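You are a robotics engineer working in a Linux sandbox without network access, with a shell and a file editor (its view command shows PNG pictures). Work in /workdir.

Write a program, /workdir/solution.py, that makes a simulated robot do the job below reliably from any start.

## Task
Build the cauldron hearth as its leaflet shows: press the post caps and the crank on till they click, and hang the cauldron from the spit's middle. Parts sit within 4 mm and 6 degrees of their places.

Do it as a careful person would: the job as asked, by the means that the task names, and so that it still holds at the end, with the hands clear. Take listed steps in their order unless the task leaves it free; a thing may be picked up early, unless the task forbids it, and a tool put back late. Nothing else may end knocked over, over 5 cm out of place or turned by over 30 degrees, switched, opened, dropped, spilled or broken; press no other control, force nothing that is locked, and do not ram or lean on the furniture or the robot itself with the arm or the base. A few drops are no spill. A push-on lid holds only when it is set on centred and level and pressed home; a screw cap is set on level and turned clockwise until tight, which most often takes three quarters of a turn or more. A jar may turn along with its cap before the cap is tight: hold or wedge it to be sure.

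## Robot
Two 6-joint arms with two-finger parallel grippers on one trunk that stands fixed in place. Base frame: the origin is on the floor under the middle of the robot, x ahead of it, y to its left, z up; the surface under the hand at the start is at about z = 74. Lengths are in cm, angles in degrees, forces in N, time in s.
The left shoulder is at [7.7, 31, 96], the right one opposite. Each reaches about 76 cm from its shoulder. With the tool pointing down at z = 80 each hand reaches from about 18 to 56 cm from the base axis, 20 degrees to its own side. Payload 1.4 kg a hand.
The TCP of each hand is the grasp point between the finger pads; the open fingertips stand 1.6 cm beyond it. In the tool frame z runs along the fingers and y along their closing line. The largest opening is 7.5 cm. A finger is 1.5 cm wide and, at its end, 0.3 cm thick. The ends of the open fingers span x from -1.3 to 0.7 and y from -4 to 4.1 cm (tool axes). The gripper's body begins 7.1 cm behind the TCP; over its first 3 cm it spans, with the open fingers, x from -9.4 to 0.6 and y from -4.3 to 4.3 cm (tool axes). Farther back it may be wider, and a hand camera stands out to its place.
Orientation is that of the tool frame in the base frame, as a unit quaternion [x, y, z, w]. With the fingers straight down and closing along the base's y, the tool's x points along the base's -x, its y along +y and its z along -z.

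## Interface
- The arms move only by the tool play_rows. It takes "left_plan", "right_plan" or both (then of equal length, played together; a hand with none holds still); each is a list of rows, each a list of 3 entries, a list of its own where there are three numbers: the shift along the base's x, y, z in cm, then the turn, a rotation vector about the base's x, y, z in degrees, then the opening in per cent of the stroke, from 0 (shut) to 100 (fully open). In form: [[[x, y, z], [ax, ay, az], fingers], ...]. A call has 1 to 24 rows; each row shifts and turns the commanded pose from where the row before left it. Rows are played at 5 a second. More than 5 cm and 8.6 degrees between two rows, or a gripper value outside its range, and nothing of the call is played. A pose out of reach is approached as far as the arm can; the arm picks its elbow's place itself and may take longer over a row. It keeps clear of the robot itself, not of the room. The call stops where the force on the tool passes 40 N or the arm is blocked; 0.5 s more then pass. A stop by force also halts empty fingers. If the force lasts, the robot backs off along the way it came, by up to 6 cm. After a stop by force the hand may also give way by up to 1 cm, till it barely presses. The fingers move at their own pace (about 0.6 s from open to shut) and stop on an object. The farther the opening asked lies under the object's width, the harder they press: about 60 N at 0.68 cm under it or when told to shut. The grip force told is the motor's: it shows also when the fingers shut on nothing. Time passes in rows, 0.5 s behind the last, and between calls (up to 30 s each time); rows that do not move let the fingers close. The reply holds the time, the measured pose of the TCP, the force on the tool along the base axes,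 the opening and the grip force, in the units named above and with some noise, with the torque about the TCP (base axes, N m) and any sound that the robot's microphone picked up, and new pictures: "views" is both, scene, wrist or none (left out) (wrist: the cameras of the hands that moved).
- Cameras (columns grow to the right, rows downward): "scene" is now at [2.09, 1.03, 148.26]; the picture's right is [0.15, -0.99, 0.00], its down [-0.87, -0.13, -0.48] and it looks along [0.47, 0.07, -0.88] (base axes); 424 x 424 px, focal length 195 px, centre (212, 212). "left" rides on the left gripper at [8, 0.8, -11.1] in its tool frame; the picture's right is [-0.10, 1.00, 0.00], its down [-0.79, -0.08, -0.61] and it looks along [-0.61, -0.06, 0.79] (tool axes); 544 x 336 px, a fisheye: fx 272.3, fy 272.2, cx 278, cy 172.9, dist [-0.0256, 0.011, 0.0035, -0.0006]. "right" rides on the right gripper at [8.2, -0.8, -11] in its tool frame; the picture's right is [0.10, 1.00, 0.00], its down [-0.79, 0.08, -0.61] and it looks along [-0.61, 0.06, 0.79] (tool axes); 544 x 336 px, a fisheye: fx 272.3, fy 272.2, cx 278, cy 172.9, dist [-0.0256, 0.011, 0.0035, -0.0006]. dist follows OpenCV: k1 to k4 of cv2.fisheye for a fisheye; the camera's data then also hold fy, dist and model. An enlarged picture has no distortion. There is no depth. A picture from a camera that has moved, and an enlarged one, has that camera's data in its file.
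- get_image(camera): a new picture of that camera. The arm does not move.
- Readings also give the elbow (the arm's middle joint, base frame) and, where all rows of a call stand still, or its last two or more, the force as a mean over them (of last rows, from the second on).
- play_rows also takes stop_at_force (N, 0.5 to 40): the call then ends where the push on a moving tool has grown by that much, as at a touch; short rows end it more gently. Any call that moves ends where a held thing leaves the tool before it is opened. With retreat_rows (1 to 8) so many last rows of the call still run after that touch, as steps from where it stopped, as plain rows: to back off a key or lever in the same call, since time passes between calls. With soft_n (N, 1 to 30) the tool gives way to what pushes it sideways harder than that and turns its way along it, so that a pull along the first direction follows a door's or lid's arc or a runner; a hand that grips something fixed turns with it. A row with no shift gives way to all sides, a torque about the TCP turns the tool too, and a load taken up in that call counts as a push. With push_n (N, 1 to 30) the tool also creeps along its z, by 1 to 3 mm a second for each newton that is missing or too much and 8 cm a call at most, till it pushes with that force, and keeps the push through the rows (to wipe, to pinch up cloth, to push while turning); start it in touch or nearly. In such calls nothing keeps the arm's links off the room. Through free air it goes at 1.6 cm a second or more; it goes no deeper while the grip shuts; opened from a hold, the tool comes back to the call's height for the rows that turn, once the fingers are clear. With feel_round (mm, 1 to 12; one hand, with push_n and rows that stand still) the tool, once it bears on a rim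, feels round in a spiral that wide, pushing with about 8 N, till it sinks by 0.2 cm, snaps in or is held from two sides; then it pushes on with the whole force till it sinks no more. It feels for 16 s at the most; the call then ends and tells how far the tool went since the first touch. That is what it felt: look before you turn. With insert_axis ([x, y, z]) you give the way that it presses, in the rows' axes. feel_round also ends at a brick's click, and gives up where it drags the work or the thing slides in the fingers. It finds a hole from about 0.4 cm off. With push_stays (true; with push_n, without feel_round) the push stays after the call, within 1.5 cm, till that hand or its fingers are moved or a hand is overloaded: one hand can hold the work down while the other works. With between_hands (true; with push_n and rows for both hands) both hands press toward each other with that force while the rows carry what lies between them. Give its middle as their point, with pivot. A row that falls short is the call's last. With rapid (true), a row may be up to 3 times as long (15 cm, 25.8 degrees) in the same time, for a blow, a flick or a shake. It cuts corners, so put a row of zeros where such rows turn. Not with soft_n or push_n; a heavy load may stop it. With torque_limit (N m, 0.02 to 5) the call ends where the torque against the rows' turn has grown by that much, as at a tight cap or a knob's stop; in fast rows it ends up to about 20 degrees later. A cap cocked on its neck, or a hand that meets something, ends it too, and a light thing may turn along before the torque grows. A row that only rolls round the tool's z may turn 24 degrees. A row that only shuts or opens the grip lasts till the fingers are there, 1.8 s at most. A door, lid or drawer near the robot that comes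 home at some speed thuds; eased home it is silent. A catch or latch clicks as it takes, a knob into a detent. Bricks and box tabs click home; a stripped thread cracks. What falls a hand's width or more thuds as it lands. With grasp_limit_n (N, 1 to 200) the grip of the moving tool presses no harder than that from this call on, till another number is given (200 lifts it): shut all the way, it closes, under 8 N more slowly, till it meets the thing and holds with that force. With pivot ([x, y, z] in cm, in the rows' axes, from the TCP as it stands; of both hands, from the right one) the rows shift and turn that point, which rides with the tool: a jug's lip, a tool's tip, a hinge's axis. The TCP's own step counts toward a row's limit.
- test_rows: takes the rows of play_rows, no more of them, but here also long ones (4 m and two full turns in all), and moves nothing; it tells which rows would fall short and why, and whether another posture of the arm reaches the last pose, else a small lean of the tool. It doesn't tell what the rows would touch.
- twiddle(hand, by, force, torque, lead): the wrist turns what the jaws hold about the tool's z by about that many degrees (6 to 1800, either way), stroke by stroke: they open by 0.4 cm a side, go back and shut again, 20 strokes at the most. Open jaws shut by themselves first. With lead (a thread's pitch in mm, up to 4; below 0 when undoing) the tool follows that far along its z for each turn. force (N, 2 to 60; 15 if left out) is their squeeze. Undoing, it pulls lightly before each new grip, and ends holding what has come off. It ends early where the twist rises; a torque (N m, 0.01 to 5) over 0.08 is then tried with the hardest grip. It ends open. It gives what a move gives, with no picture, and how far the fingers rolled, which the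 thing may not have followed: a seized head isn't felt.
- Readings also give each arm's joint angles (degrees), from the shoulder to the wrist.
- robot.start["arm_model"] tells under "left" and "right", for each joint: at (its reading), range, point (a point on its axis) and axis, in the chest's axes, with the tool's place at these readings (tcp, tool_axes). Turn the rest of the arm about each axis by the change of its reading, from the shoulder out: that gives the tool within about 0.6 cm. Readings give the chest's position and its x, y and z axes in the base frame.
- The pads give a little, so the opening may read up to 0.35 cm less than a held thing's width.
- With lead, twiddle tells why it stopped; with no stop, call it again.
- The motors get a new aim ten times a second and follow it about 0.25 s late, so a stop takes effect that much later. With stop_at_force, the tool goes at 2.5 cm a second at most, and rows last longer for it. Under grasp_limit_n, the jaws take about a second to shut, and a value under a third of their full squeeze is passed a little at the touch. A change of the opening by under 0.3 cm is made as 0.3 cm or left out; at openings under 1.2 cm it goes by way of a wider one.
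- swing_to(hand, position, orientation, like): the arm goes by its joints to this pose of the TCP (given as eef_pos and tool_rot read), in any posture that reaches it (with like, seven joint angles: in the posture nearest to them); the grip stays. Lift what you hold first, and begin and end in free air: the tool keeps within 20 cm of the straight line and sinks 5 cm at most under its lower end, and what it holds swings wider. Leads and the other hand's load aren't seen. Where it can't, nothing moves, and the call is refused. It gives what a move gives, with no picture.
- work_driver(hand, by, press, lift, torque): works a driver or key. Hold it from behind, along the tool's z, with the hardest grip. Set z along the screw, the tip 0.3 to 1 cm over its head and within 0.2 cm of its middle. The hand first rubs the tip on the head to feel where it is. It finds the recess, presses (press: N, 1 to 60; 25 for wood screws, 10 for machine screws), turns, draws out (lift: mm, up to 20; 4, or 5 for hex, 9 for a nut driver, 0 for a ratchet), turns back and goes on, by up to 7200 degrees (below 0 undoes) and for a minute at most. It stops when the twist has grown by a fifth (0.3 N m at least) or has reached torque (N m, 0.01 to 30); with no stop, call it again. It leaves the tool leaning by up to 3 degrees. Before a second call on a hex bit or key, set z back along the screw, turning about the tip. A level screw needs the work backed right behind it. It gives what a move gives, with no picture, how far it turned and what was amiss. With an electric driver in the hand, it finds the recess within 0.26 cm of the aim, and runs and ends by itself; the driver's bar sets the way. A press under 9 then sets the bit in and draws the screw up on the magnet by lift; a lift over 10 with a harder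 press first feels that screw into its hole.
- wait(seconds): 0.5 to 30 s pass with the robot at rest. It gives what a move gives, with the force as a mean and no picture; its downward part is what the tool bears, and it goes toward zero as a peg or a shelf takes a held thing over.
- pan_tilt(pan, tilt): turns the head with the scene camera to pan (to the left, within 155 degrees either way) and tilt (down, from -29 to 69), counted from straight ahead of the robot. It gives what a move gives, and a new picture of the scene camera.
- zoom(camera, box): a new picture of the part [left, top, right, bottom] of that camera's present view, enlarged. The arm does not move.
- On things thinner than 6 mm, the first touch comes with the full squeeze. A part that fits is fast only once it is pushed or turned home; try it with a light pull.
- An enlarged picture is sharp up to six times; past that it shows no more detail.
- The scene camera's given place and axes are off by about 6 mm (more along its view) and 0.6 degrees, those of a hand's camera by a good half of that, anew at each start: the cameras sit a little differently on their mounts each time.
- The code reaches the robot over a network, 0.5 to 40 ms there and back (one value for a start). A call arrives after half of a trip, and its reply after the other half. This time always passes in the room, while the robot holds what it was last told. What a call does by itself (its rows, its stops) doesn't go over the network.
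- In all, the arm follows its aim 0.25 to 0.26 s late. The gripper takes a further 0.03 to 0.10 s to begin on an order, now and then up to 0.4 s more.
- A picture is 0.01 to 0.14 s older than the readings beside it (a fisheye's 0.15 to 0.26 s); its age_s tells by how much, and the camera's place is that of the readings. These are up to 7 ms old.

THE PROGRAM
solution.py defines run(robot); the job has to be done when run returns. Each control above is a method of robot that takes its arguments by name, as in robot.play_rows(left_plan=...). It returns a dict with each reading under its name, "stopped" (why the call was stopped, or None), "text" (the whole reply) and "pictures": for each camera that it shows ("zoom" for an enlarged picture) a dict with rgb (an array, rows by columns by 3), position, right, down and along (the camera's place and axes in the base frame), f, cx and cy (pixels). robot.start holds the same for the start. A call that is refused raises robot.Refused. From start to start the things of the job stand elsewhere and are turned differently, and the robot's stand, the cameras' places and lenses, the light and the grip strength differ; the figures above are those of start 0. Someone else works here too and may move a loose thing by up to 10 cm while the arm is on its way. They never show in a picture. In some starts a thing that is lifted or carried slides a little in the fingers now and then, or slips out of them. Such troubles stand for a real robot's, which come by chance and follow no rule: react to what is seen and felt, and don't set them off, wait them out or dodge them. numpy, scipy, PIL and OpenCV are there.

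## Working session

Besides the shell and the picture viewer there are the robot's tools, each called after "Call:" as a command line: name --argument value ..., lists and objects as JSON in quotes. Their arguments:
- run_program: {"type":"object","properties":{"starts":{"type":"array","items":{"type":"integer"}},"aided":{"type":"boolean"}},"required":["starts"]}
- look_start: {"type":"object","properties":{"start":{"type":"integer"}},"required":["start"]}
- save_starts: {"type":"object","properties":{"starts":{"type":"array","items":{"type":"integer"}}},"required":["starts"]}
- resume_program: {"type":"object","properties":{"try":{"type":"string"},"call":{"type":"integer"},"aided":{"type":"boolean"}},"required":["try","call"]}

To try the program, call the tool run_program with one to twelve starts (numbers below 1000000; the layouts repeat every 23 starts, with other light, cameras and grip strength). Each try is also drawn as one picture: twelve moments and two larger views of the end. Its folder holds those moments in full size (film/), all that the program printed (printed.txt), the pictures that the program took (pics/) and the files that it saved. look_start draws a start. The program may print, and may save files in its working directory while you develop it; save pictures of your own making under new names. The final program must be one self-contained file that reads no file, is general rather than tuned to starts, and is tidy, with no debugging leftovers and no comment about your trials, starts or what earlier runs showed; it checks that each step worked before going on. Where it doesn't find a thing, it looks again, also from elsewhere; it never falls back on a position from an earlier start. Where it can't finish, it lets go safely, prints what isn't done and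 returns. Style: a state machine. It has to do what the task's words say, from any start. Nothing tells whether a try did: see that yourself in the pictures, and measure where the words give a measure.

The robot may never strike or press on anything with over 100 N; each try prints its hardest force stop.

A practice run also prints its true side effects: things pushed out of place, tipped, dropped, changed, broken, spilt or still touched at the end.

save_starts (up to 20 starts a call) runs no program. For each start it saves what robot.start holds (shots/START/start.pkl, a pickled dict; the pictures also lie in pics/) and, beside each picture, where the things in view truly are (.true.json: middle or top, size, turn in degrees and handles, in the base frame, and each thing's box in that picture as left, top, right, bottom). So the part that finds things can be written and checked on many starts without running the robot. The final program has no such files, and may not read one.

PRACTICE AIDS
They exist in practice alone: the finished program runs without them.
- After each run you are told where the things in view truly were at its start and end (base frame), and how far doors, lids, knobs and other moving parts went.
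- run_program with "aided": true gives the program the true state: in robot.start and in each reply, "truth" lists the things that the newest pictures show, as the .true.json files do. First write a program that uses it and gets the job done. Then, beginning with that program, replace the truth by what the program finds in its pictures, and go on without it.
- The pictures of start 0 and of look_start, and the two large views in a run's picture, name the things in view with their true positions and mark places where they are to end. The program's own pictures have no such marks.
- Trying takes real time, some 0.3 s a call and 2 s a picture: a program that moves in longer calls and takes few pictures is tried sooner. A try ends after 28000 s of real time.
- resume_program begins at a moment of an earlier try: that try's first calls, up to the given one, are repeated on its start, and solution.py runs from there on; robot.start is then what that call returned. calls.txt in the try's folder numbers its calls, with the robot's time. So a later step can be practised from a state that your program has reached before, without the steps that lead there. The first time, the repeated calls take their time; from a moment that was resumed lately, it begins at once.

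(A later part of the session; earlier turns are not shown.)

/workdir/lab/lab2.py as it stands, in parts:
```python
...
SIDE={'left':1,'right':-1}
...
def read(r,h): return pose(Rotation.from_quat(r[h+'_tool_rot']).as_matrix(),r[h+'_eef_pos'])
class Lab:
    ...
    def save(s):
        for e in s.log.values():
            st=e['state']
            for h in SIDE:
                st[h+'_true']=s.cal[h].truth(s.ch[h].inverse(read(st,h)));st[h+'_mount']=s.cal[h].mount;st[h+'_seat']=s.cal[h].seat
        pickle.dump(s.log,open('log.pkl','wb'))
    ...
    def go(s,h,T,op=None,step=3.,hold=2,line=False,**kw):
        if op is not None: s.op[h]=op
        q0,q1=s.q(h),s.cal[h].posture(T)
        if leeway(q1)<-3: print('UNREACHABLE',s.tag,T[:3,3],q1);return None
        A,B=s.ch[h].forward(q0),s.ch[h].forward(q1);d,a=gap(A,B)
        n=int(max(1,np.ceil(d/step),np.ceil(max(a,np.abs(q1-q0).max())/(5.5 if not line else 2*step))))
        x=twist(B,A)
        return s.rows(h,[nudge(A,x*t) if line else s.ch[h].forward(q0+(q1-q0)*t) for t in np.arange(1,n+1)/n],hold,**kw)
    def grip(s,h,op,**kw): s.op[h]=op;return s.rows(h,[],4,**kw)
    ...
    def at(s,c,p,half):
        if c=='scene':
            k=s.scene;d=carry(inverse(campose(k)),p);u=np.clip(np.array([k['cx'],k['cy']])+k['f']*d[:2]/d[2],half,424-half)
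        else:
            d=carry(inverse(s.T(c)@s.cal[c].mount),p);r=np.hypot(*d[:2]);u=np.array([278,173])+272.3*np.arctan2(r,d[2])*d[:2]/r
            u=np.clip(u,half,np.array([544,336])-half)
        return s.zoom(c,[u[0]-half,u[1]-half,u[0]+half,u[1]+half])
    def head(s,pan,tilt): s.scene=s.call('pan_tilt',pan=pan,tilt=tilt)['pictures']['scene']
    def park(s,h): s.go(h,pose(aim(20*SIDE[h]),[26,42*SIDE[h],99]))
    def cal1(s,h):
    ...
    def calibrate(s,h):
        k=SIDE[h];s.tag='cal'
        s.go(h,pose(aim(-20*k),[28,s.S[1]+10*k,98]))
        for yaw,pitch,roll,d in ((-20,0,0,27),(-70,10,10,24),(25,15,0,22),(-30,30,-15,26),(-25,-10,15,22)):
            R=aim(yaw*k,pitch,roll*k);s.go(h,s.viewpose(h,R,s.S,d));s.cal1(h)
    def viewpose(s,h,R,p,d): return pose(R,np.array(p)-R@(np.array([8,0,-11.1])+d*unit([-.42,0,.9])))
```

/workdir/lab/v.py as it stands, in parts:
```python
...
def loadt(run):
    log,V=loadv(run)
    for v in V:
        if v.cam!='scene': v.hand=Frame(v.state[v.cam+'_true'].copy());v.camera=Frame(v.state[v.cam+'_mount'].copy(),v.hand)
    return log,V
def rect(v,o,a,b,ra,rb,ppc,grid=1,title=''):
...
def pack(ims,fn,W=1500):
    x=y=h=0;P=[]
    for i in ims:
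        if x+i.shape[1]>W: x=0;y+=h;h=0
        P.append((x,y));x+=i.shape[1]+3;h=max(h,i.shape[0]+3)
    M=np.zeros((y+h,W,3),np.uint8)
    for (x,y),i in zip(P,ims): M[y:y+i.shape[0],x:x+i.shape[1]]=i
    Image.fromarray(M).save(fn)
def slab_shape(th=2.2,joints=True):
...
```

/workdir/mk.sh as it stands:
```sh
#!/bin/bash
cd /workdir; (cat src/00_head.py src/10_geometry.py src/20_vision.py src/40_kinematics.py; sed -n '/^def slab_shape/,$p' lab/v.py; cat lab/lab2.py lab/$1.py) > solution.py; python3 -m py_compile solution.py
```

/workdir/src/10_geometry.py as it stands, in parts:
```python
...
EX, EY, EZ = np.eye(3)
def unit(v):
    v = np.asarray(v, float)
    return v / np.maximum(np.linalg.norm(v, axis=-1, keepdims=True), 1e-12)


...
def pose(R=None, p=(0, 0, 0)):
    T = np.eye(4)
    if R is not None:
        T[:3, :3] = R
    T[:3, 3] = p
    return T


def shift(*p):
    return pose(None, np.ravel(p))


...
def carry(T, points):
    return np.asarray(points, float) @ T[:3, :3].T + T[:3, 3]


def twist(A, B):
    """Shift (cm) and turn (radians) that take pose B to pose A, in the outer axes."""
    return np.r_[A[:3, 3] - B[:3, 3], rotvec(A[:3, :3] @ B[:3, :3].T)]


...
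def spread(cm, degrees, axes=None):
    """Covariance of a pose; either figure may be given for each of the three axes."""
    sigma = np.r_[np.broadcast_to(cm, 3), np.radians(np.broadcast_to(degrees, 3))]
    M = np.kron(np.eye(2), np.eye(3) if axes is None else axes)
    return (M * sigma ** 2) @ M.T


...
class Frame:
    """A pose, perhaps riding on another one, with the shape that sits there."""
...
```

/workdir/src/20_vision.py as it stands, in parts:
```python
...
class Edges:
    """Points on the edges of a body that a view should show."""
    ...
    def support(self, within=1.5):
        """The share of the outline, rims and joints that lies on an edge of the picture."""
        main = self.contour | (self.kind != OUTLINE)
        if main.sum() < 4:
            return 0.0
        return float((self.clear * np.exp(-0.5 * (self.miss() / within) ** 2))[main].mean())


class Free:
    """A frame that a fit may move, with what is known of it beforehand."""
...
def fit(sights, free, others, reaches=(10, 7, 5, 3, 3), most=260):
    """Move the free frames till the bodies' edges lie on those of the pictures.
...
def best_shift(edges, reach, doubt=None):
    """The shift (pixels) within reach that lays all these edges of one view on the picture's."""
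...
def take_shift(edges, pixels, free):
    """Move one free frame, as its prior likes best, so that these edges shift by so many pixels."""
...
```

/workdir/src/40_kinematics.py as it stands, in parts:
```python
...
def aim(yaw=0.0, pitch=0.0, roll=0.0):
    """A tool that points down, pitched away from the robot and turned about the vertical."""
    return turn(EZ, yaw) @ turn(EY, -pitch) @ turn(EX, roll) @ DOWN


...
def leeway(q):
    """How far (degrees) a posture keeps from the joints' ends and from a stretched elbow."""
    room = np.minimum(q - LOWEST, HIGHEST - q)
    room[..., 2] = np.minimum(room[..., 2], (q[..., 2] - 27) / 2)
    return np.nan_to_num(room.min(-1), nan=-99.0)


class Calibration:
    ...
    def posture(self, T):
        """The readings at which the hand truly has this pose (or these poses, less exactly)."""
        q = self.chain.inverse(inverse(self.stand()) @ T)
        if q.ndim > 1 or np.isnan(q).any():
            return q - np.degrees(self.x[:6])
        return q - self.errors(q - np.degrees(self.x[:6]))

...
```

View /workdir/v/a.png

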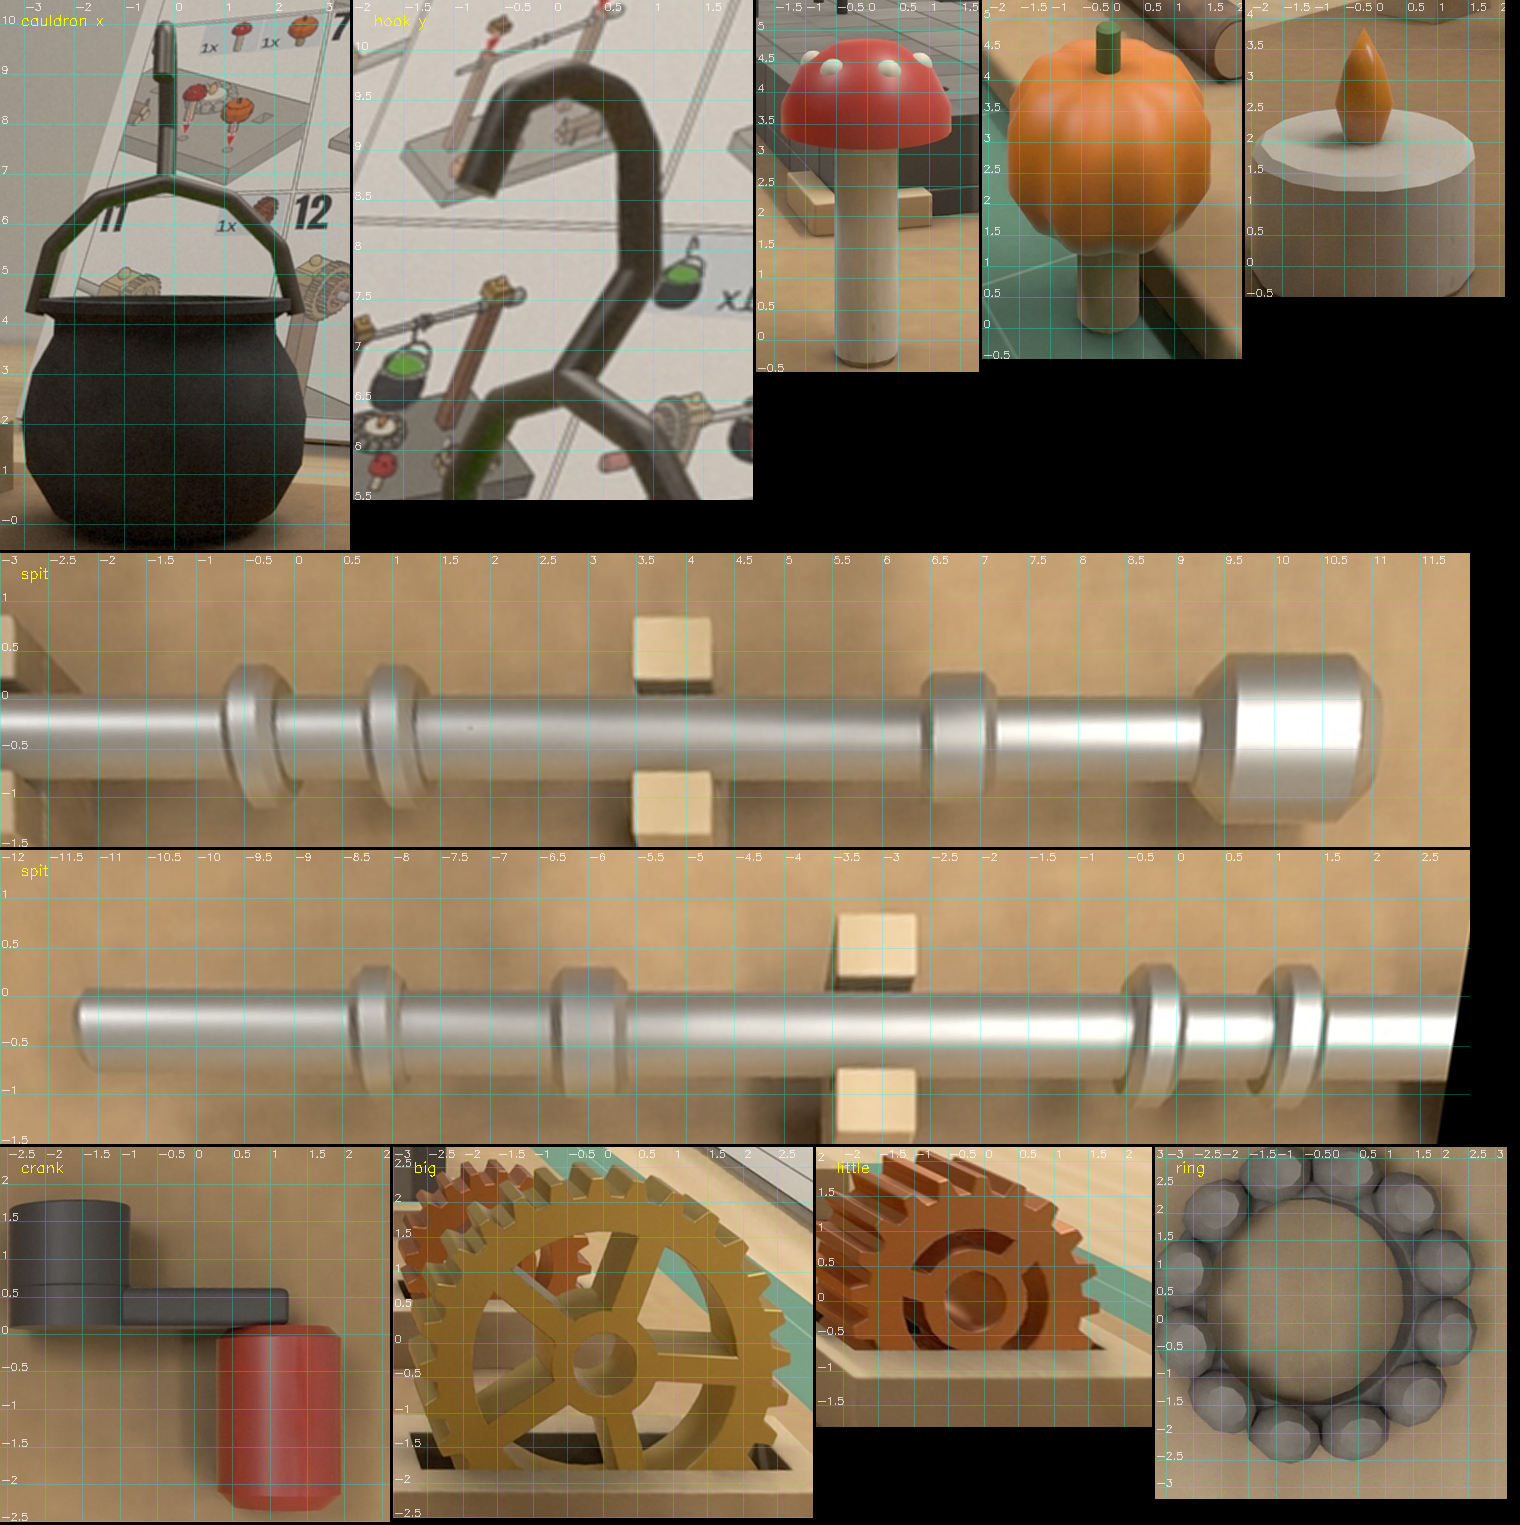

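```bash
cd /workdir
cat > o7.py <<'EOF'
from lab.v import *
log,V=loadt('runs/006_start7');I=[]
slab=Frame(shift(43.3,2,77.1),shape=slab_shape());v=V[0];fr=Free(v.camera,spread(.6,.6))
e=[Edges(v,slab,[])];take_shift(e,best_shift(e,30),fr);e=fit([(v,slab)],[fr],[],most=700);print(e[0].support(),twist(v.camera.T,v.T0))
for w in V[1:8]: w.camera=v.camera
o=(43.3,2,74.9)
I.append(rect(V[1],o,-EY,EX,(-36,-10),(-6,14),28,1));I.append(rect(V[3],o,-EY,EX,(10,36),(-6,14),28,1))
I.append(rect(V[2],o,-EY,EX,(-36,-10),(-24,-6),28,1));I.append(rect(V[4],o,-EY,EX,(10,36),(-24,-6),28,1))
I+=[V[13].rgb[100:,:],V[14].rgb[:420,60:500],V[20].rgb[:420,60:500]]
pack(I,'v/a.png',1470)
print([(V[i].state['left_width'],V[i].f,V[i].centre) for i in range(13,23)])
EOF
python3 o7.py
```

```text
0.9551243288482162 [-0.26  0.07 -0.14 -0.01 -0.01  0.01]
[(7.5, 271.3, array([271.3, 219.8])), (7.5, 762.6, array([264.9, 327.3])), (5.3, 271.3, array([271.3, 219.8])), (5.3, 762.6, array([264.9, 327.3])), (3.01, 271.3, array([271.3, 219.8])), (3.01, 762.6, array([264.9, 327.3])), (0.8, 271.3, array([271.3, 219.8])), (0.8, 762.6, array([264.9, 327.3])), (7.5, 271.3, array([271.3, 219.8])), (7.5, 762.6, array([264.9, 327.3]))]
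```

View /workdir/v/a.png

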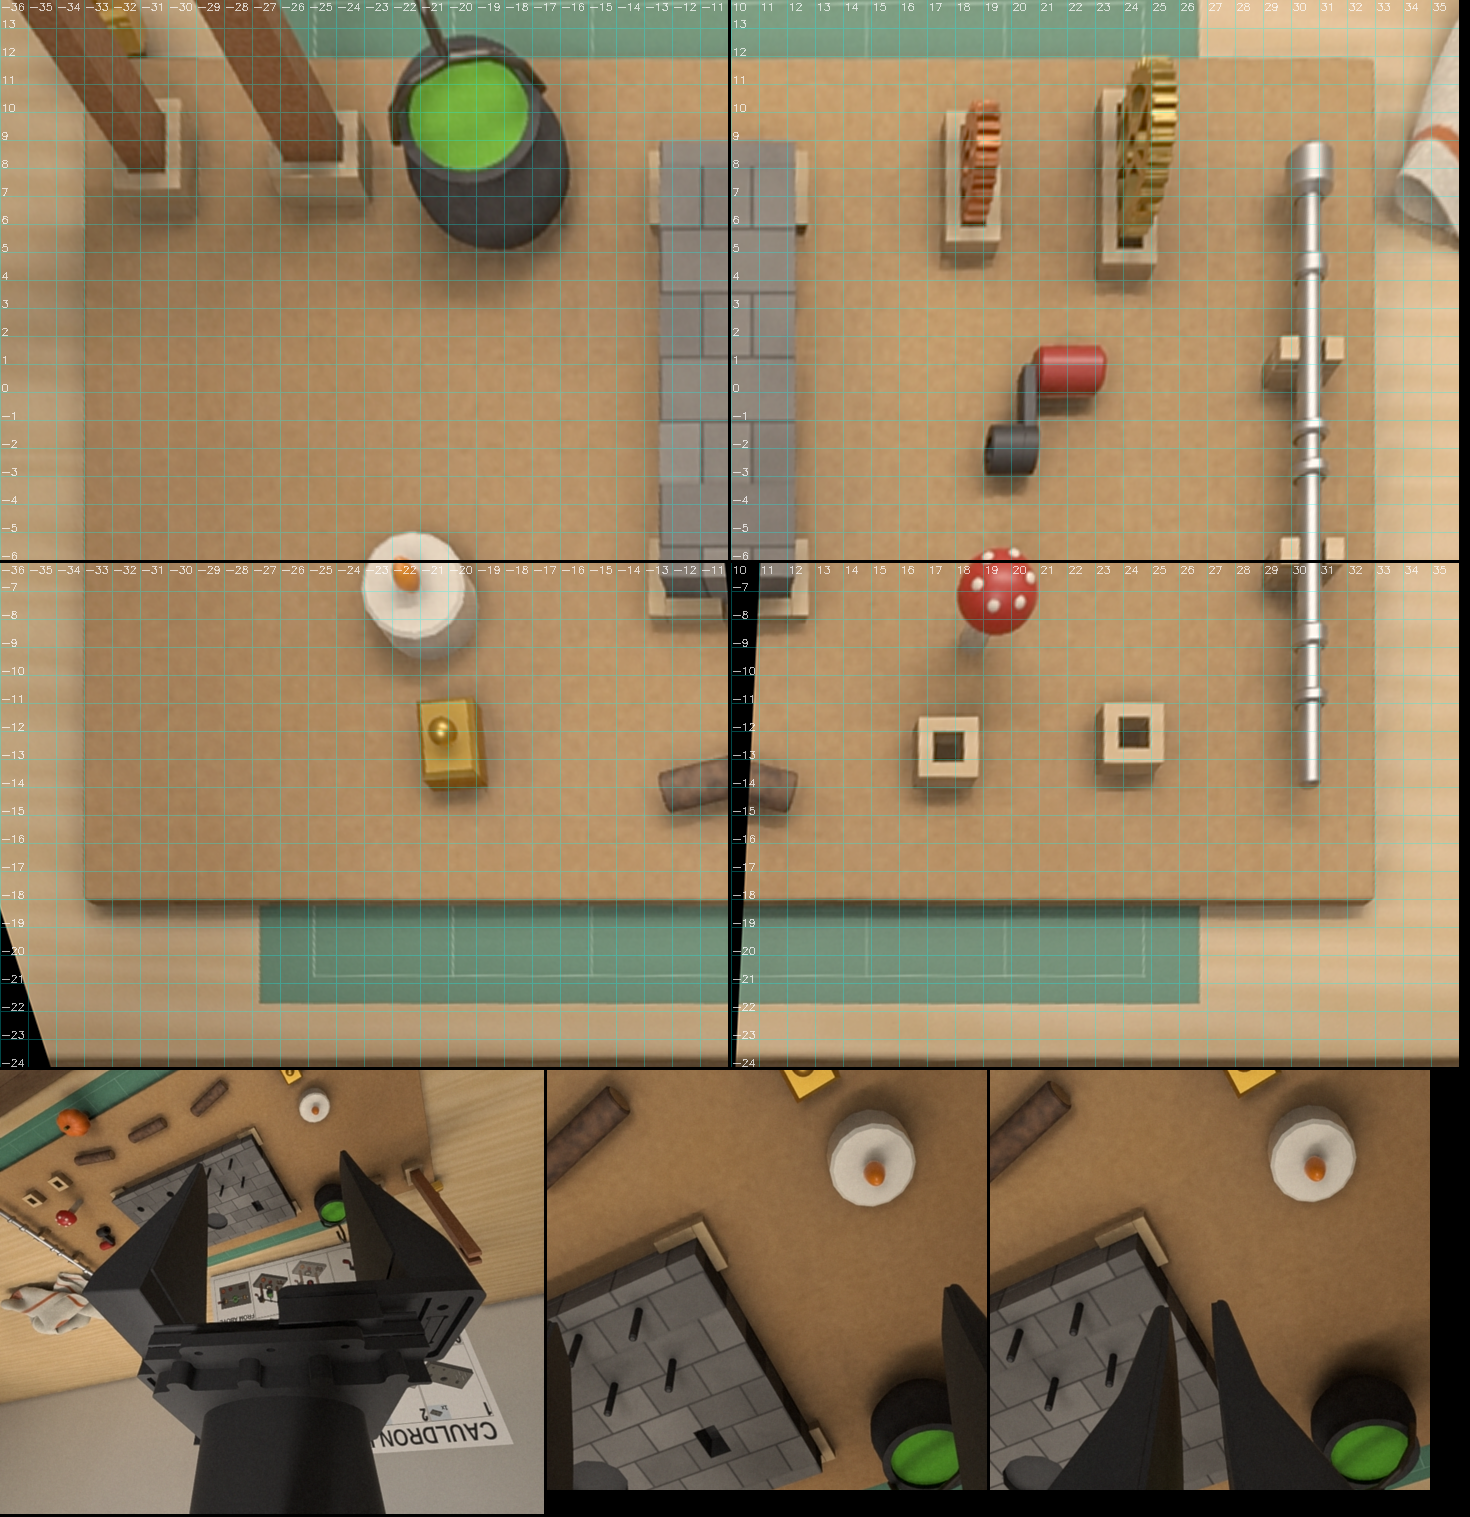

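```bash
cd /workdir
cat > lab/e4.py <<'EOF'
def run(robot):
    L=Lab(robot,(43.3,2))
    for h in SIDE: L.park(h)
    L.head(0,55);L.tag='scene';L.at('scene',L.S,36)
    for p in ((45,25,78),(30,25,78),(45,-22,78),(30,-22,78)): L.at('scene',p,36)
    L.at('scene',(62,2,85),60)
    rng=np.random.default_rng(3)
    for h in SIDE:
        k=SIDE[h];L.calibrate(h);n=0
        while n<14:
            T=L.viewpose(h,aim(k*rng.uniform(-110,50),rng.uniform(-15,65),rng.uniform(-25,25)),L.S,rng.uniform(22,32))
            if T[2,3]<91 or leeway(L.cal[h].posture(T))<6 or np.hypot(*T[:2,3])<27: continue
            n+=1;L.go(h,T);L.cal1(h)
        print(L.cal[h].x[:12]*57.3,L.cal[h].x[12:15],L.cal[h].x[18:21])
        L.go(h,pose(aim(-20*k),[28,12*k,98]))
        d=unit([.6,0,-.8]);z=-k*EY
        for name,x in (('front',-d),('side',np.cross(d,z)),('side',-np.cross(d,z)),('back',d)):
            T=pose(np.c_[x,np.cross(z,x),z],[36,-8*k,106]);L.tag='g'+name
            if leeway(L.cal[h].posture(T))>2:
                L.go(h,T,op=100);L.at('scene',carry(T,(0,0,-3)),36);L.at('scene',carry(T,(0,0,-12)),70)
                L.grip(h,0);L.at('scene',carry(T,(0,0,-3)),36)
        L.go(h,pose(aim(-20*k),[28,12*k,98]),op=100);L.park(h)
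    for h in SIDE:
        k=SIDE[h]
        for yaw,pitch in ((0,0),(-60,0),(-90,30),(-90,60),(60,0)):
            for y in (0,10,20):
                lim=None
                for x in range(36,10,-2):
                    x6=twist(pose(aim(yaw*k,pitch),[x,y*k,80]),read(L.state,h))
                    t=robot.test_rows(**{h+'_plan':[[x6[:3].tolist(),np.degrees(x6[3:]).tolist(),100]]})['text']
                    if 'every row' not in t: lim=(x,t[:150]);break
                if k==1: print(yaw,pitch,y,lim)
        break
    L.save()
EOF
./mk.sh e4
```

```text
(no output)
```

Call:
run_program --starts '[7]'

```text
start 7: the program ran to its end; ended at 201 s after 243 calls; force stops 0; side effects: none; picture: runs/007_start7/film.png
truly, at the start (base frame, cm): flame light middle [35.6, 22.6, 76.8], turned -166.0 degrees; fire ring middle [37.7, 45.0, 74.7], turned 137.0 degrees; forked post middle [51.1, 32.0, 83.0], turned -90.0 degrees; forked post middle [51.1, 26.2, 83.0], turned 0.0 degrees; spit bar middle [39.8, -28.0, 76.5], turned -90.0 degrees; big spit gear middle [50.3, -21.9, 77.4], turned 180.0 degrees; little spit gear middle [50.3, -16.4, 76.6], turned 180.0 degrees; hook cauldron middle [50.3, 20.0, 79.9], turned -70.0 degrees; fire log middle [29.5, 11.5, 75.6], turned 178.0 degrees; fire log middle [29.5, 2.0, 75.6], turned 178.0 degrees; fire log middle [29.5, -7.5, 75.6], turned 178.0 degrees; little pumpkin middle [24.5, -4.6, 76.3], turned 178.0 degrees; little toadstool middle [34.5, -16.6, 77.4], turned -143.0 degrees; post cap middle [30.6, 21.6, 76.0], turned -85.0 degrees; spit crank middle [42.2, -19.0, 75.7], turned 0.0 degrees; hearth slab middle [43.3, 2.0, 77.2], turned -90.0 degrees
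truly, at the end (base frame, cm): flame light middle [35.6, 22.6, 76.8], turned -166.0 degrees; fire ring middle [37.7, 45.0, 74.7], turned 137.0 degrees; forked post middle [51.1, 32.0, 83.0], turned -90.0 degrees; forked post middle [51.1, 26.2, 83.0], turned 0.0 degrees; spit bar middle [39.8, -28.0, 76.5], turned -90.0 degrees; big spit gear middle [50.3, -21.9, 77.4], turned 180.0 degrees; little spit gear middle [50.3, -16.4, 76.6], turned 180.0 degrees; hook cauldron middle [50.3, 20.0, 79.9], turned -70.0 degrees; fire log middle [29.5, 11.5, 75.6], turned 178.0 degrees; fire log middle [29.5, 2.0, 75.6], turned 178.0 degrees; fire log middle [29.5, -7.5, 75.6], turned 178.0 degrees; little pumpkin middle [24.5, -4.6, 76.3], turned 178.0 degrees; little toadstool middle [34.5, -16.6, 77.4], turned -143.0 degrees; post cap middle [56.4, 34.4, 75.5], turned 12.0 degrees; post cap middle [30.6, 21.6, 76.0], turned -85.0 degrees; spit crank middle [42.2, -19.0, 75.7], turned 0.0 degrees
left hand would fall short: row 1 (row 1: the arm would meet the robot's body; short by 6.8 cm and 4.0 degrees; no clear posture reaches the last pose")
0 0 10 (16, "left hand would fall short: row 1 (row 1: the arm would meet the robot's body; short by 5.8 cm and 4.0 degrees; no clear posture reaches the last pose")
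0 0 20 (18, "left hand would fall short: row 1 (row 1: the arm would meet the robot's body; short by 13.7 cm and 12.0 degrees; another posture of the arm reaches t")
-60 0 0 (22, "left hand would fall short: row 1 (row 1: the arm would meet the robot's body; short by 1.0 cm and 2.0 degrees; no clear posture reaches the last pose")
-60 0 10 (22, "left hand would fall short: row 1 (row 1: the arm would meet the robot's body; short by 0.8 cm and 2.0 degrees; no clear posture reaches the last pose")
-60 0 20 (22, "left hand would fall short: row 1 (row 1: the arm would meet the robot's body; short by 0.7 cm and 2.0 degrees; no clear posture reaches the last pose")
-90 30 0 (22, "left hand would fall short: row 1 (row 1: the arm would meet the robot's body; short by 4.8 cm and 12.0 degrees; no clear posture reaches the last pos")
-90 30 10 (22, "left hand would fall short: row 1 (row 1: the arm would meet the robot's body; short by 3.9 cm and 12.0 degrees; no clear posture reaches the last pos")
-90 30 20 (22, "left hand would fall short: row 1 (row 1: the arm would meet the robot's body; short by 3.1 cm and 12.0 degrees; no clear posture reaches the last pos")
-90 60 0 (22, "left hand would fall short: row 1 (row 1: the arm would meet the robot's body; short by 26.3 cm and 70.0 degrees; no clear posture reaches the last po")
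-90 60 10 (22, "left hand would fall short: row 1 (row 1: the arm would meet the robot's body; short by 10.1 cm and 34.0 degrees; no clear posture reaches the last po")
-90 60 20 (22, "left hand would fall short: row 1 (row 1: the arm would meet the robot's body; short by 7.9 cm and 34.0 degrees; no clear posture reaches the last pos")
60 0 0 (22, "left hand would fall short: row 1 (row 1: the arm would meet the robot's body; short by 1.0 cm and 1.0 degrees; no clear posture reaches the last pose")
60 0 10 (22, "left hand would fall short: row 1 (row 1: the arm would meet the robot's body; short by 0.9 cm and 1.0 degrees; no clear posture reaches the last pose")
60 0 20 (22, "left hand would fall short: row 1 (row 1: the arm would meet the robot's body; short by 0.6 cm and 1.0 degrees; no clear posture reaches the last pose")
```

```bash
cd /workdir; cat runs/007_start7/printed.txt | cut -c1-200 | head -50; cat > o8.py <<'EOF'
from lab.v import *
log,V=loadt('runs/007_start7');I=[]
slab=Frame(shift(43.3,2,77.1),shape=slab_shape());v=V[0];fr=Free(v.camera,spread(.6,.6))
e=[Edges(v,slab,[])];take_shift(e,best_shift(e,30),fr);e=fit([(v,slab)],[fr],[],most=700)
G=[w for w in V if w.tag[0]=='g'];print([w.tag for w in G])
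for w in G: w.camera=v.camera
for i in (0,3):
    for j in range(3):
        w=G[i+j];T=w.state['left_true'];b=T[:3,1] if w.tag=='gfront' else T[:3,0]
        if j==1: I.append(rect(w,T[:3,3],T[:3,2],b,(-27,3),(-12,12),22,2,w.tag))
        elif j==0 or i==0: I.append(rect(w,T[:3,3],T[:3,2],b,(-11,3),(-7,7) if i==0 else (-8,3),38,1,w.tag))
pack(I,'v/a.png',1250)
EOF
python3 o8.py
```

```text
cal left 0.94 [ 0.2   0.21 -0.01] [ 2.11 -1.74 -4.96]
cal left 0.91 [ 0.18  0.26 -0.08] [0.53 0.21 0.08]
cal left 0.91 [-0.22  0.24  0.  ] [0.34 0.42 0.06]
cal left 0.87 [-0.1   0.07  0.1 ] [-0.05 -0.4  -0.24]
UNREACHABLE cal [42.51 -0.16 85.73] [41.21   nan   nan   nan 98.95 21.29]
cal left 0.87 [-0.03 -0.03  0.02] [-0.04 -0.05 -0.18]
cal left 0.95 [ 0.02 -0.09  0.08] [-0.17 -0.36  0.55]
cal left 0.94 [0.11 0.09 0.13] [0.16 0.39 0.08]
cal left 0.92 [-0.06 -0.04 -0.02] [ 0.11  0.03 -0.06]
cal left 0.93 [0.11 0.09 0.02] [0.08 0.08 0.14]
cal left 0.93 [-0.09  0.07 -0.  ] [ 0.08  0.   -0.07]
cal left 0.95 [-0.05 -0.05  0.03] [ 0.03 -0.03  0.05]
cal left 0.92 [0.09 0.03 0.04] [ 0.1  -0.02  0.14]
cal left 0.95 [ 0.03  0.13 -0.09] [ 0.08 -0.02  0.18]
cal left 0.92 [-0.02  0.11 -0.13] [-0.04 -0.04 -0.1 ]
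cal left 0.93 [-0.02 -0.05  0.04] [-0.01  0.03 -0.17]
cal left 0.94 [ 0.02  0.11 -0.12] [ 0.08 -0.03  0.11]
cal left 0.93 [-0.13 -0.09 -0.08] [-0.   -0.1  -0.14]
cal left 0.92 [-0.04 -0.03  0.03] [-0.05  0.07 -0.12]
cal left 0.91 [-0.04  0.08 -0.1 ] [ 0.18 -0.09  0.  ]
[ 0.32 -0.38  0.88 -0.59  2.31 -4.63  0.    0.04  0.02  0.12 -0.24  0.04] [ 0.03 -0.61  0.08] [ 0.16  0.09 -0.09]
UNREACHABLE cal [40.09  0.83 90.47] [40.23 65.1  21.64 93.26 90.   20.23]
cal right 0.78 [ 0.31 -0.32  0.17] [-1.31 -0.11  0.18]
cal right 0.90 [ 0.06  0.01 -0.08] [-0.24  0.31  0.2 ]
cal right 0.89 [-0.19 -0.1  -0.04] [-0.03  0.49  0.09]
cal right 0.89 [-0.12 -0.02  0.05] [-0.18 -0.02  0.31]
UNREACHABLE cal [42.51  4.16 85.73] [45.06   nan   nan   nan 99.91 20.53]
cal right 0.89 [-0.06  0.03 -0.  ] [-0.08 -0.03  0.21]
cal right 0.95 [-0.02  0.05  0.03] [-0.12  0.02  0.14]
cal right 0.91 [ 0.05 -0.26 -0.07] [-0.13  0.02 -0.05]
cal right 0.96 [ 0.03  0.01 -0.04] [ 0.07  0.07 -0.13]
cal right 0.90 [-0.12  0.06 -0.04] [-0.08 -0.02  0.1 ]
cal right 0.93 [-0.06  0.1   0.03] [-0.09 -0.08  0.17]
cal right 0.92 [ 0.01 -0.06 -0.09] [ 0.04 -0.06 -0.04]
cal right 0.91 [-0.12  0.06  0.01] [-0.1   0.04  0.15]
cal right 0.91 [ 0.03 -0.06 -0.04] [ 0.02 -0.   -0.2 ]
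cal right 0.94 [-0.08  0.09  0.02] [0.01 0.15 0.08]
cal right 0.94 [ 0.09 -0.09 -0.11] [ 0.07  0.24 -0.25]
cal right 0.91 [ 0.01 -0.09 -0.07] [-0.1  -0.13 -0.03]
cal right 0.94 [-0.05  0.15 -0.01] [-0.09 -0.02  0.16]
cal right 0.92 [0.02 0.02 0.06] [-0.14  0.08  0.1 ]
cal right 0.93 [ 0.03 -0.09 -0.03] [-0.04  0.01 -0.09]
[ 0.16 -0.08  0.28  0.45  0.67 -0.36  0.    0.23  0.04  0.24  0.4   0.06] [0.27 0.1  0.27] [-0.14 -0.15 -0.11]
0 0 0 (16, "left hand would fall short: row 1 (row 1: the arm would meet the robot's body; short by 6.8 cm and 4.0 degrees; no clear posture reaches the last pose")
0 0 10 (16, "left hand would fall short: row 1 (row 1: the arm would meet the robot's body; short by 5.8 cm and 4.0 degrees; no clear posture reaches the last pose")
0 0 20 (18, "left hand would fall short: row 1 (row 1: the arm would meet the robot's body; short by 13.7 cm and 12.0 degrees; another posture of the arm reaches t")
-60 0 0 (22, "left hand would fall short: row 1 (row 1: the arm would meet the robot's body; short by 1.0 cm and 2.0 degrees; no clear posture reaches the last pose")
-60 0 10 (22, "left hand would fall short: row 1 (row 1: the arm would meet the robot's body; short by 0.8 cm and 2.0 degrees; no clear posture reaches the last pose")
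-60 0 20 (22, "left hand would fall short: row 1 (row 1: the arm would meet the robot's body; short by 0.7 cm and 2.0 degrees; no clear posture reaches the last pose")
-90 30 0 (22, "left hand would fall short: row 1 (row 1: the arm would meet the robot's body; short by 4.8 cm and 12.0 degrees; no clear posture reaches the last pos")
['gside', 'gside', 'gside', 'gback', 'gback', 'gback', 'gside', 'gside', 'gside', 'gback', 'gback', 'gback']
```

```bash
cd /workdir; python3 - <<'EOF'
s=open('o8.py').read()
s=s.replace("w.tag=='gfront'","w.tag=='gback'").replace("elif j==0 or i==0:","elif j==0 or i==3:").replace("(-7,7) if i==0","(-7,7) if i==3").replace("pack(I,'v/a.png',1250)","I.append(V[5].rgb);pack(I,'v/a.png',1500)")
open('o8.py','w').write(s)
EOF
python3 o8.py
```

```text
['gside', 'gside', 'gside', 'gback', 'gback', 'gback', 'gside', 'gside', 'gside', 'gback', 'gback', 'gback']
```

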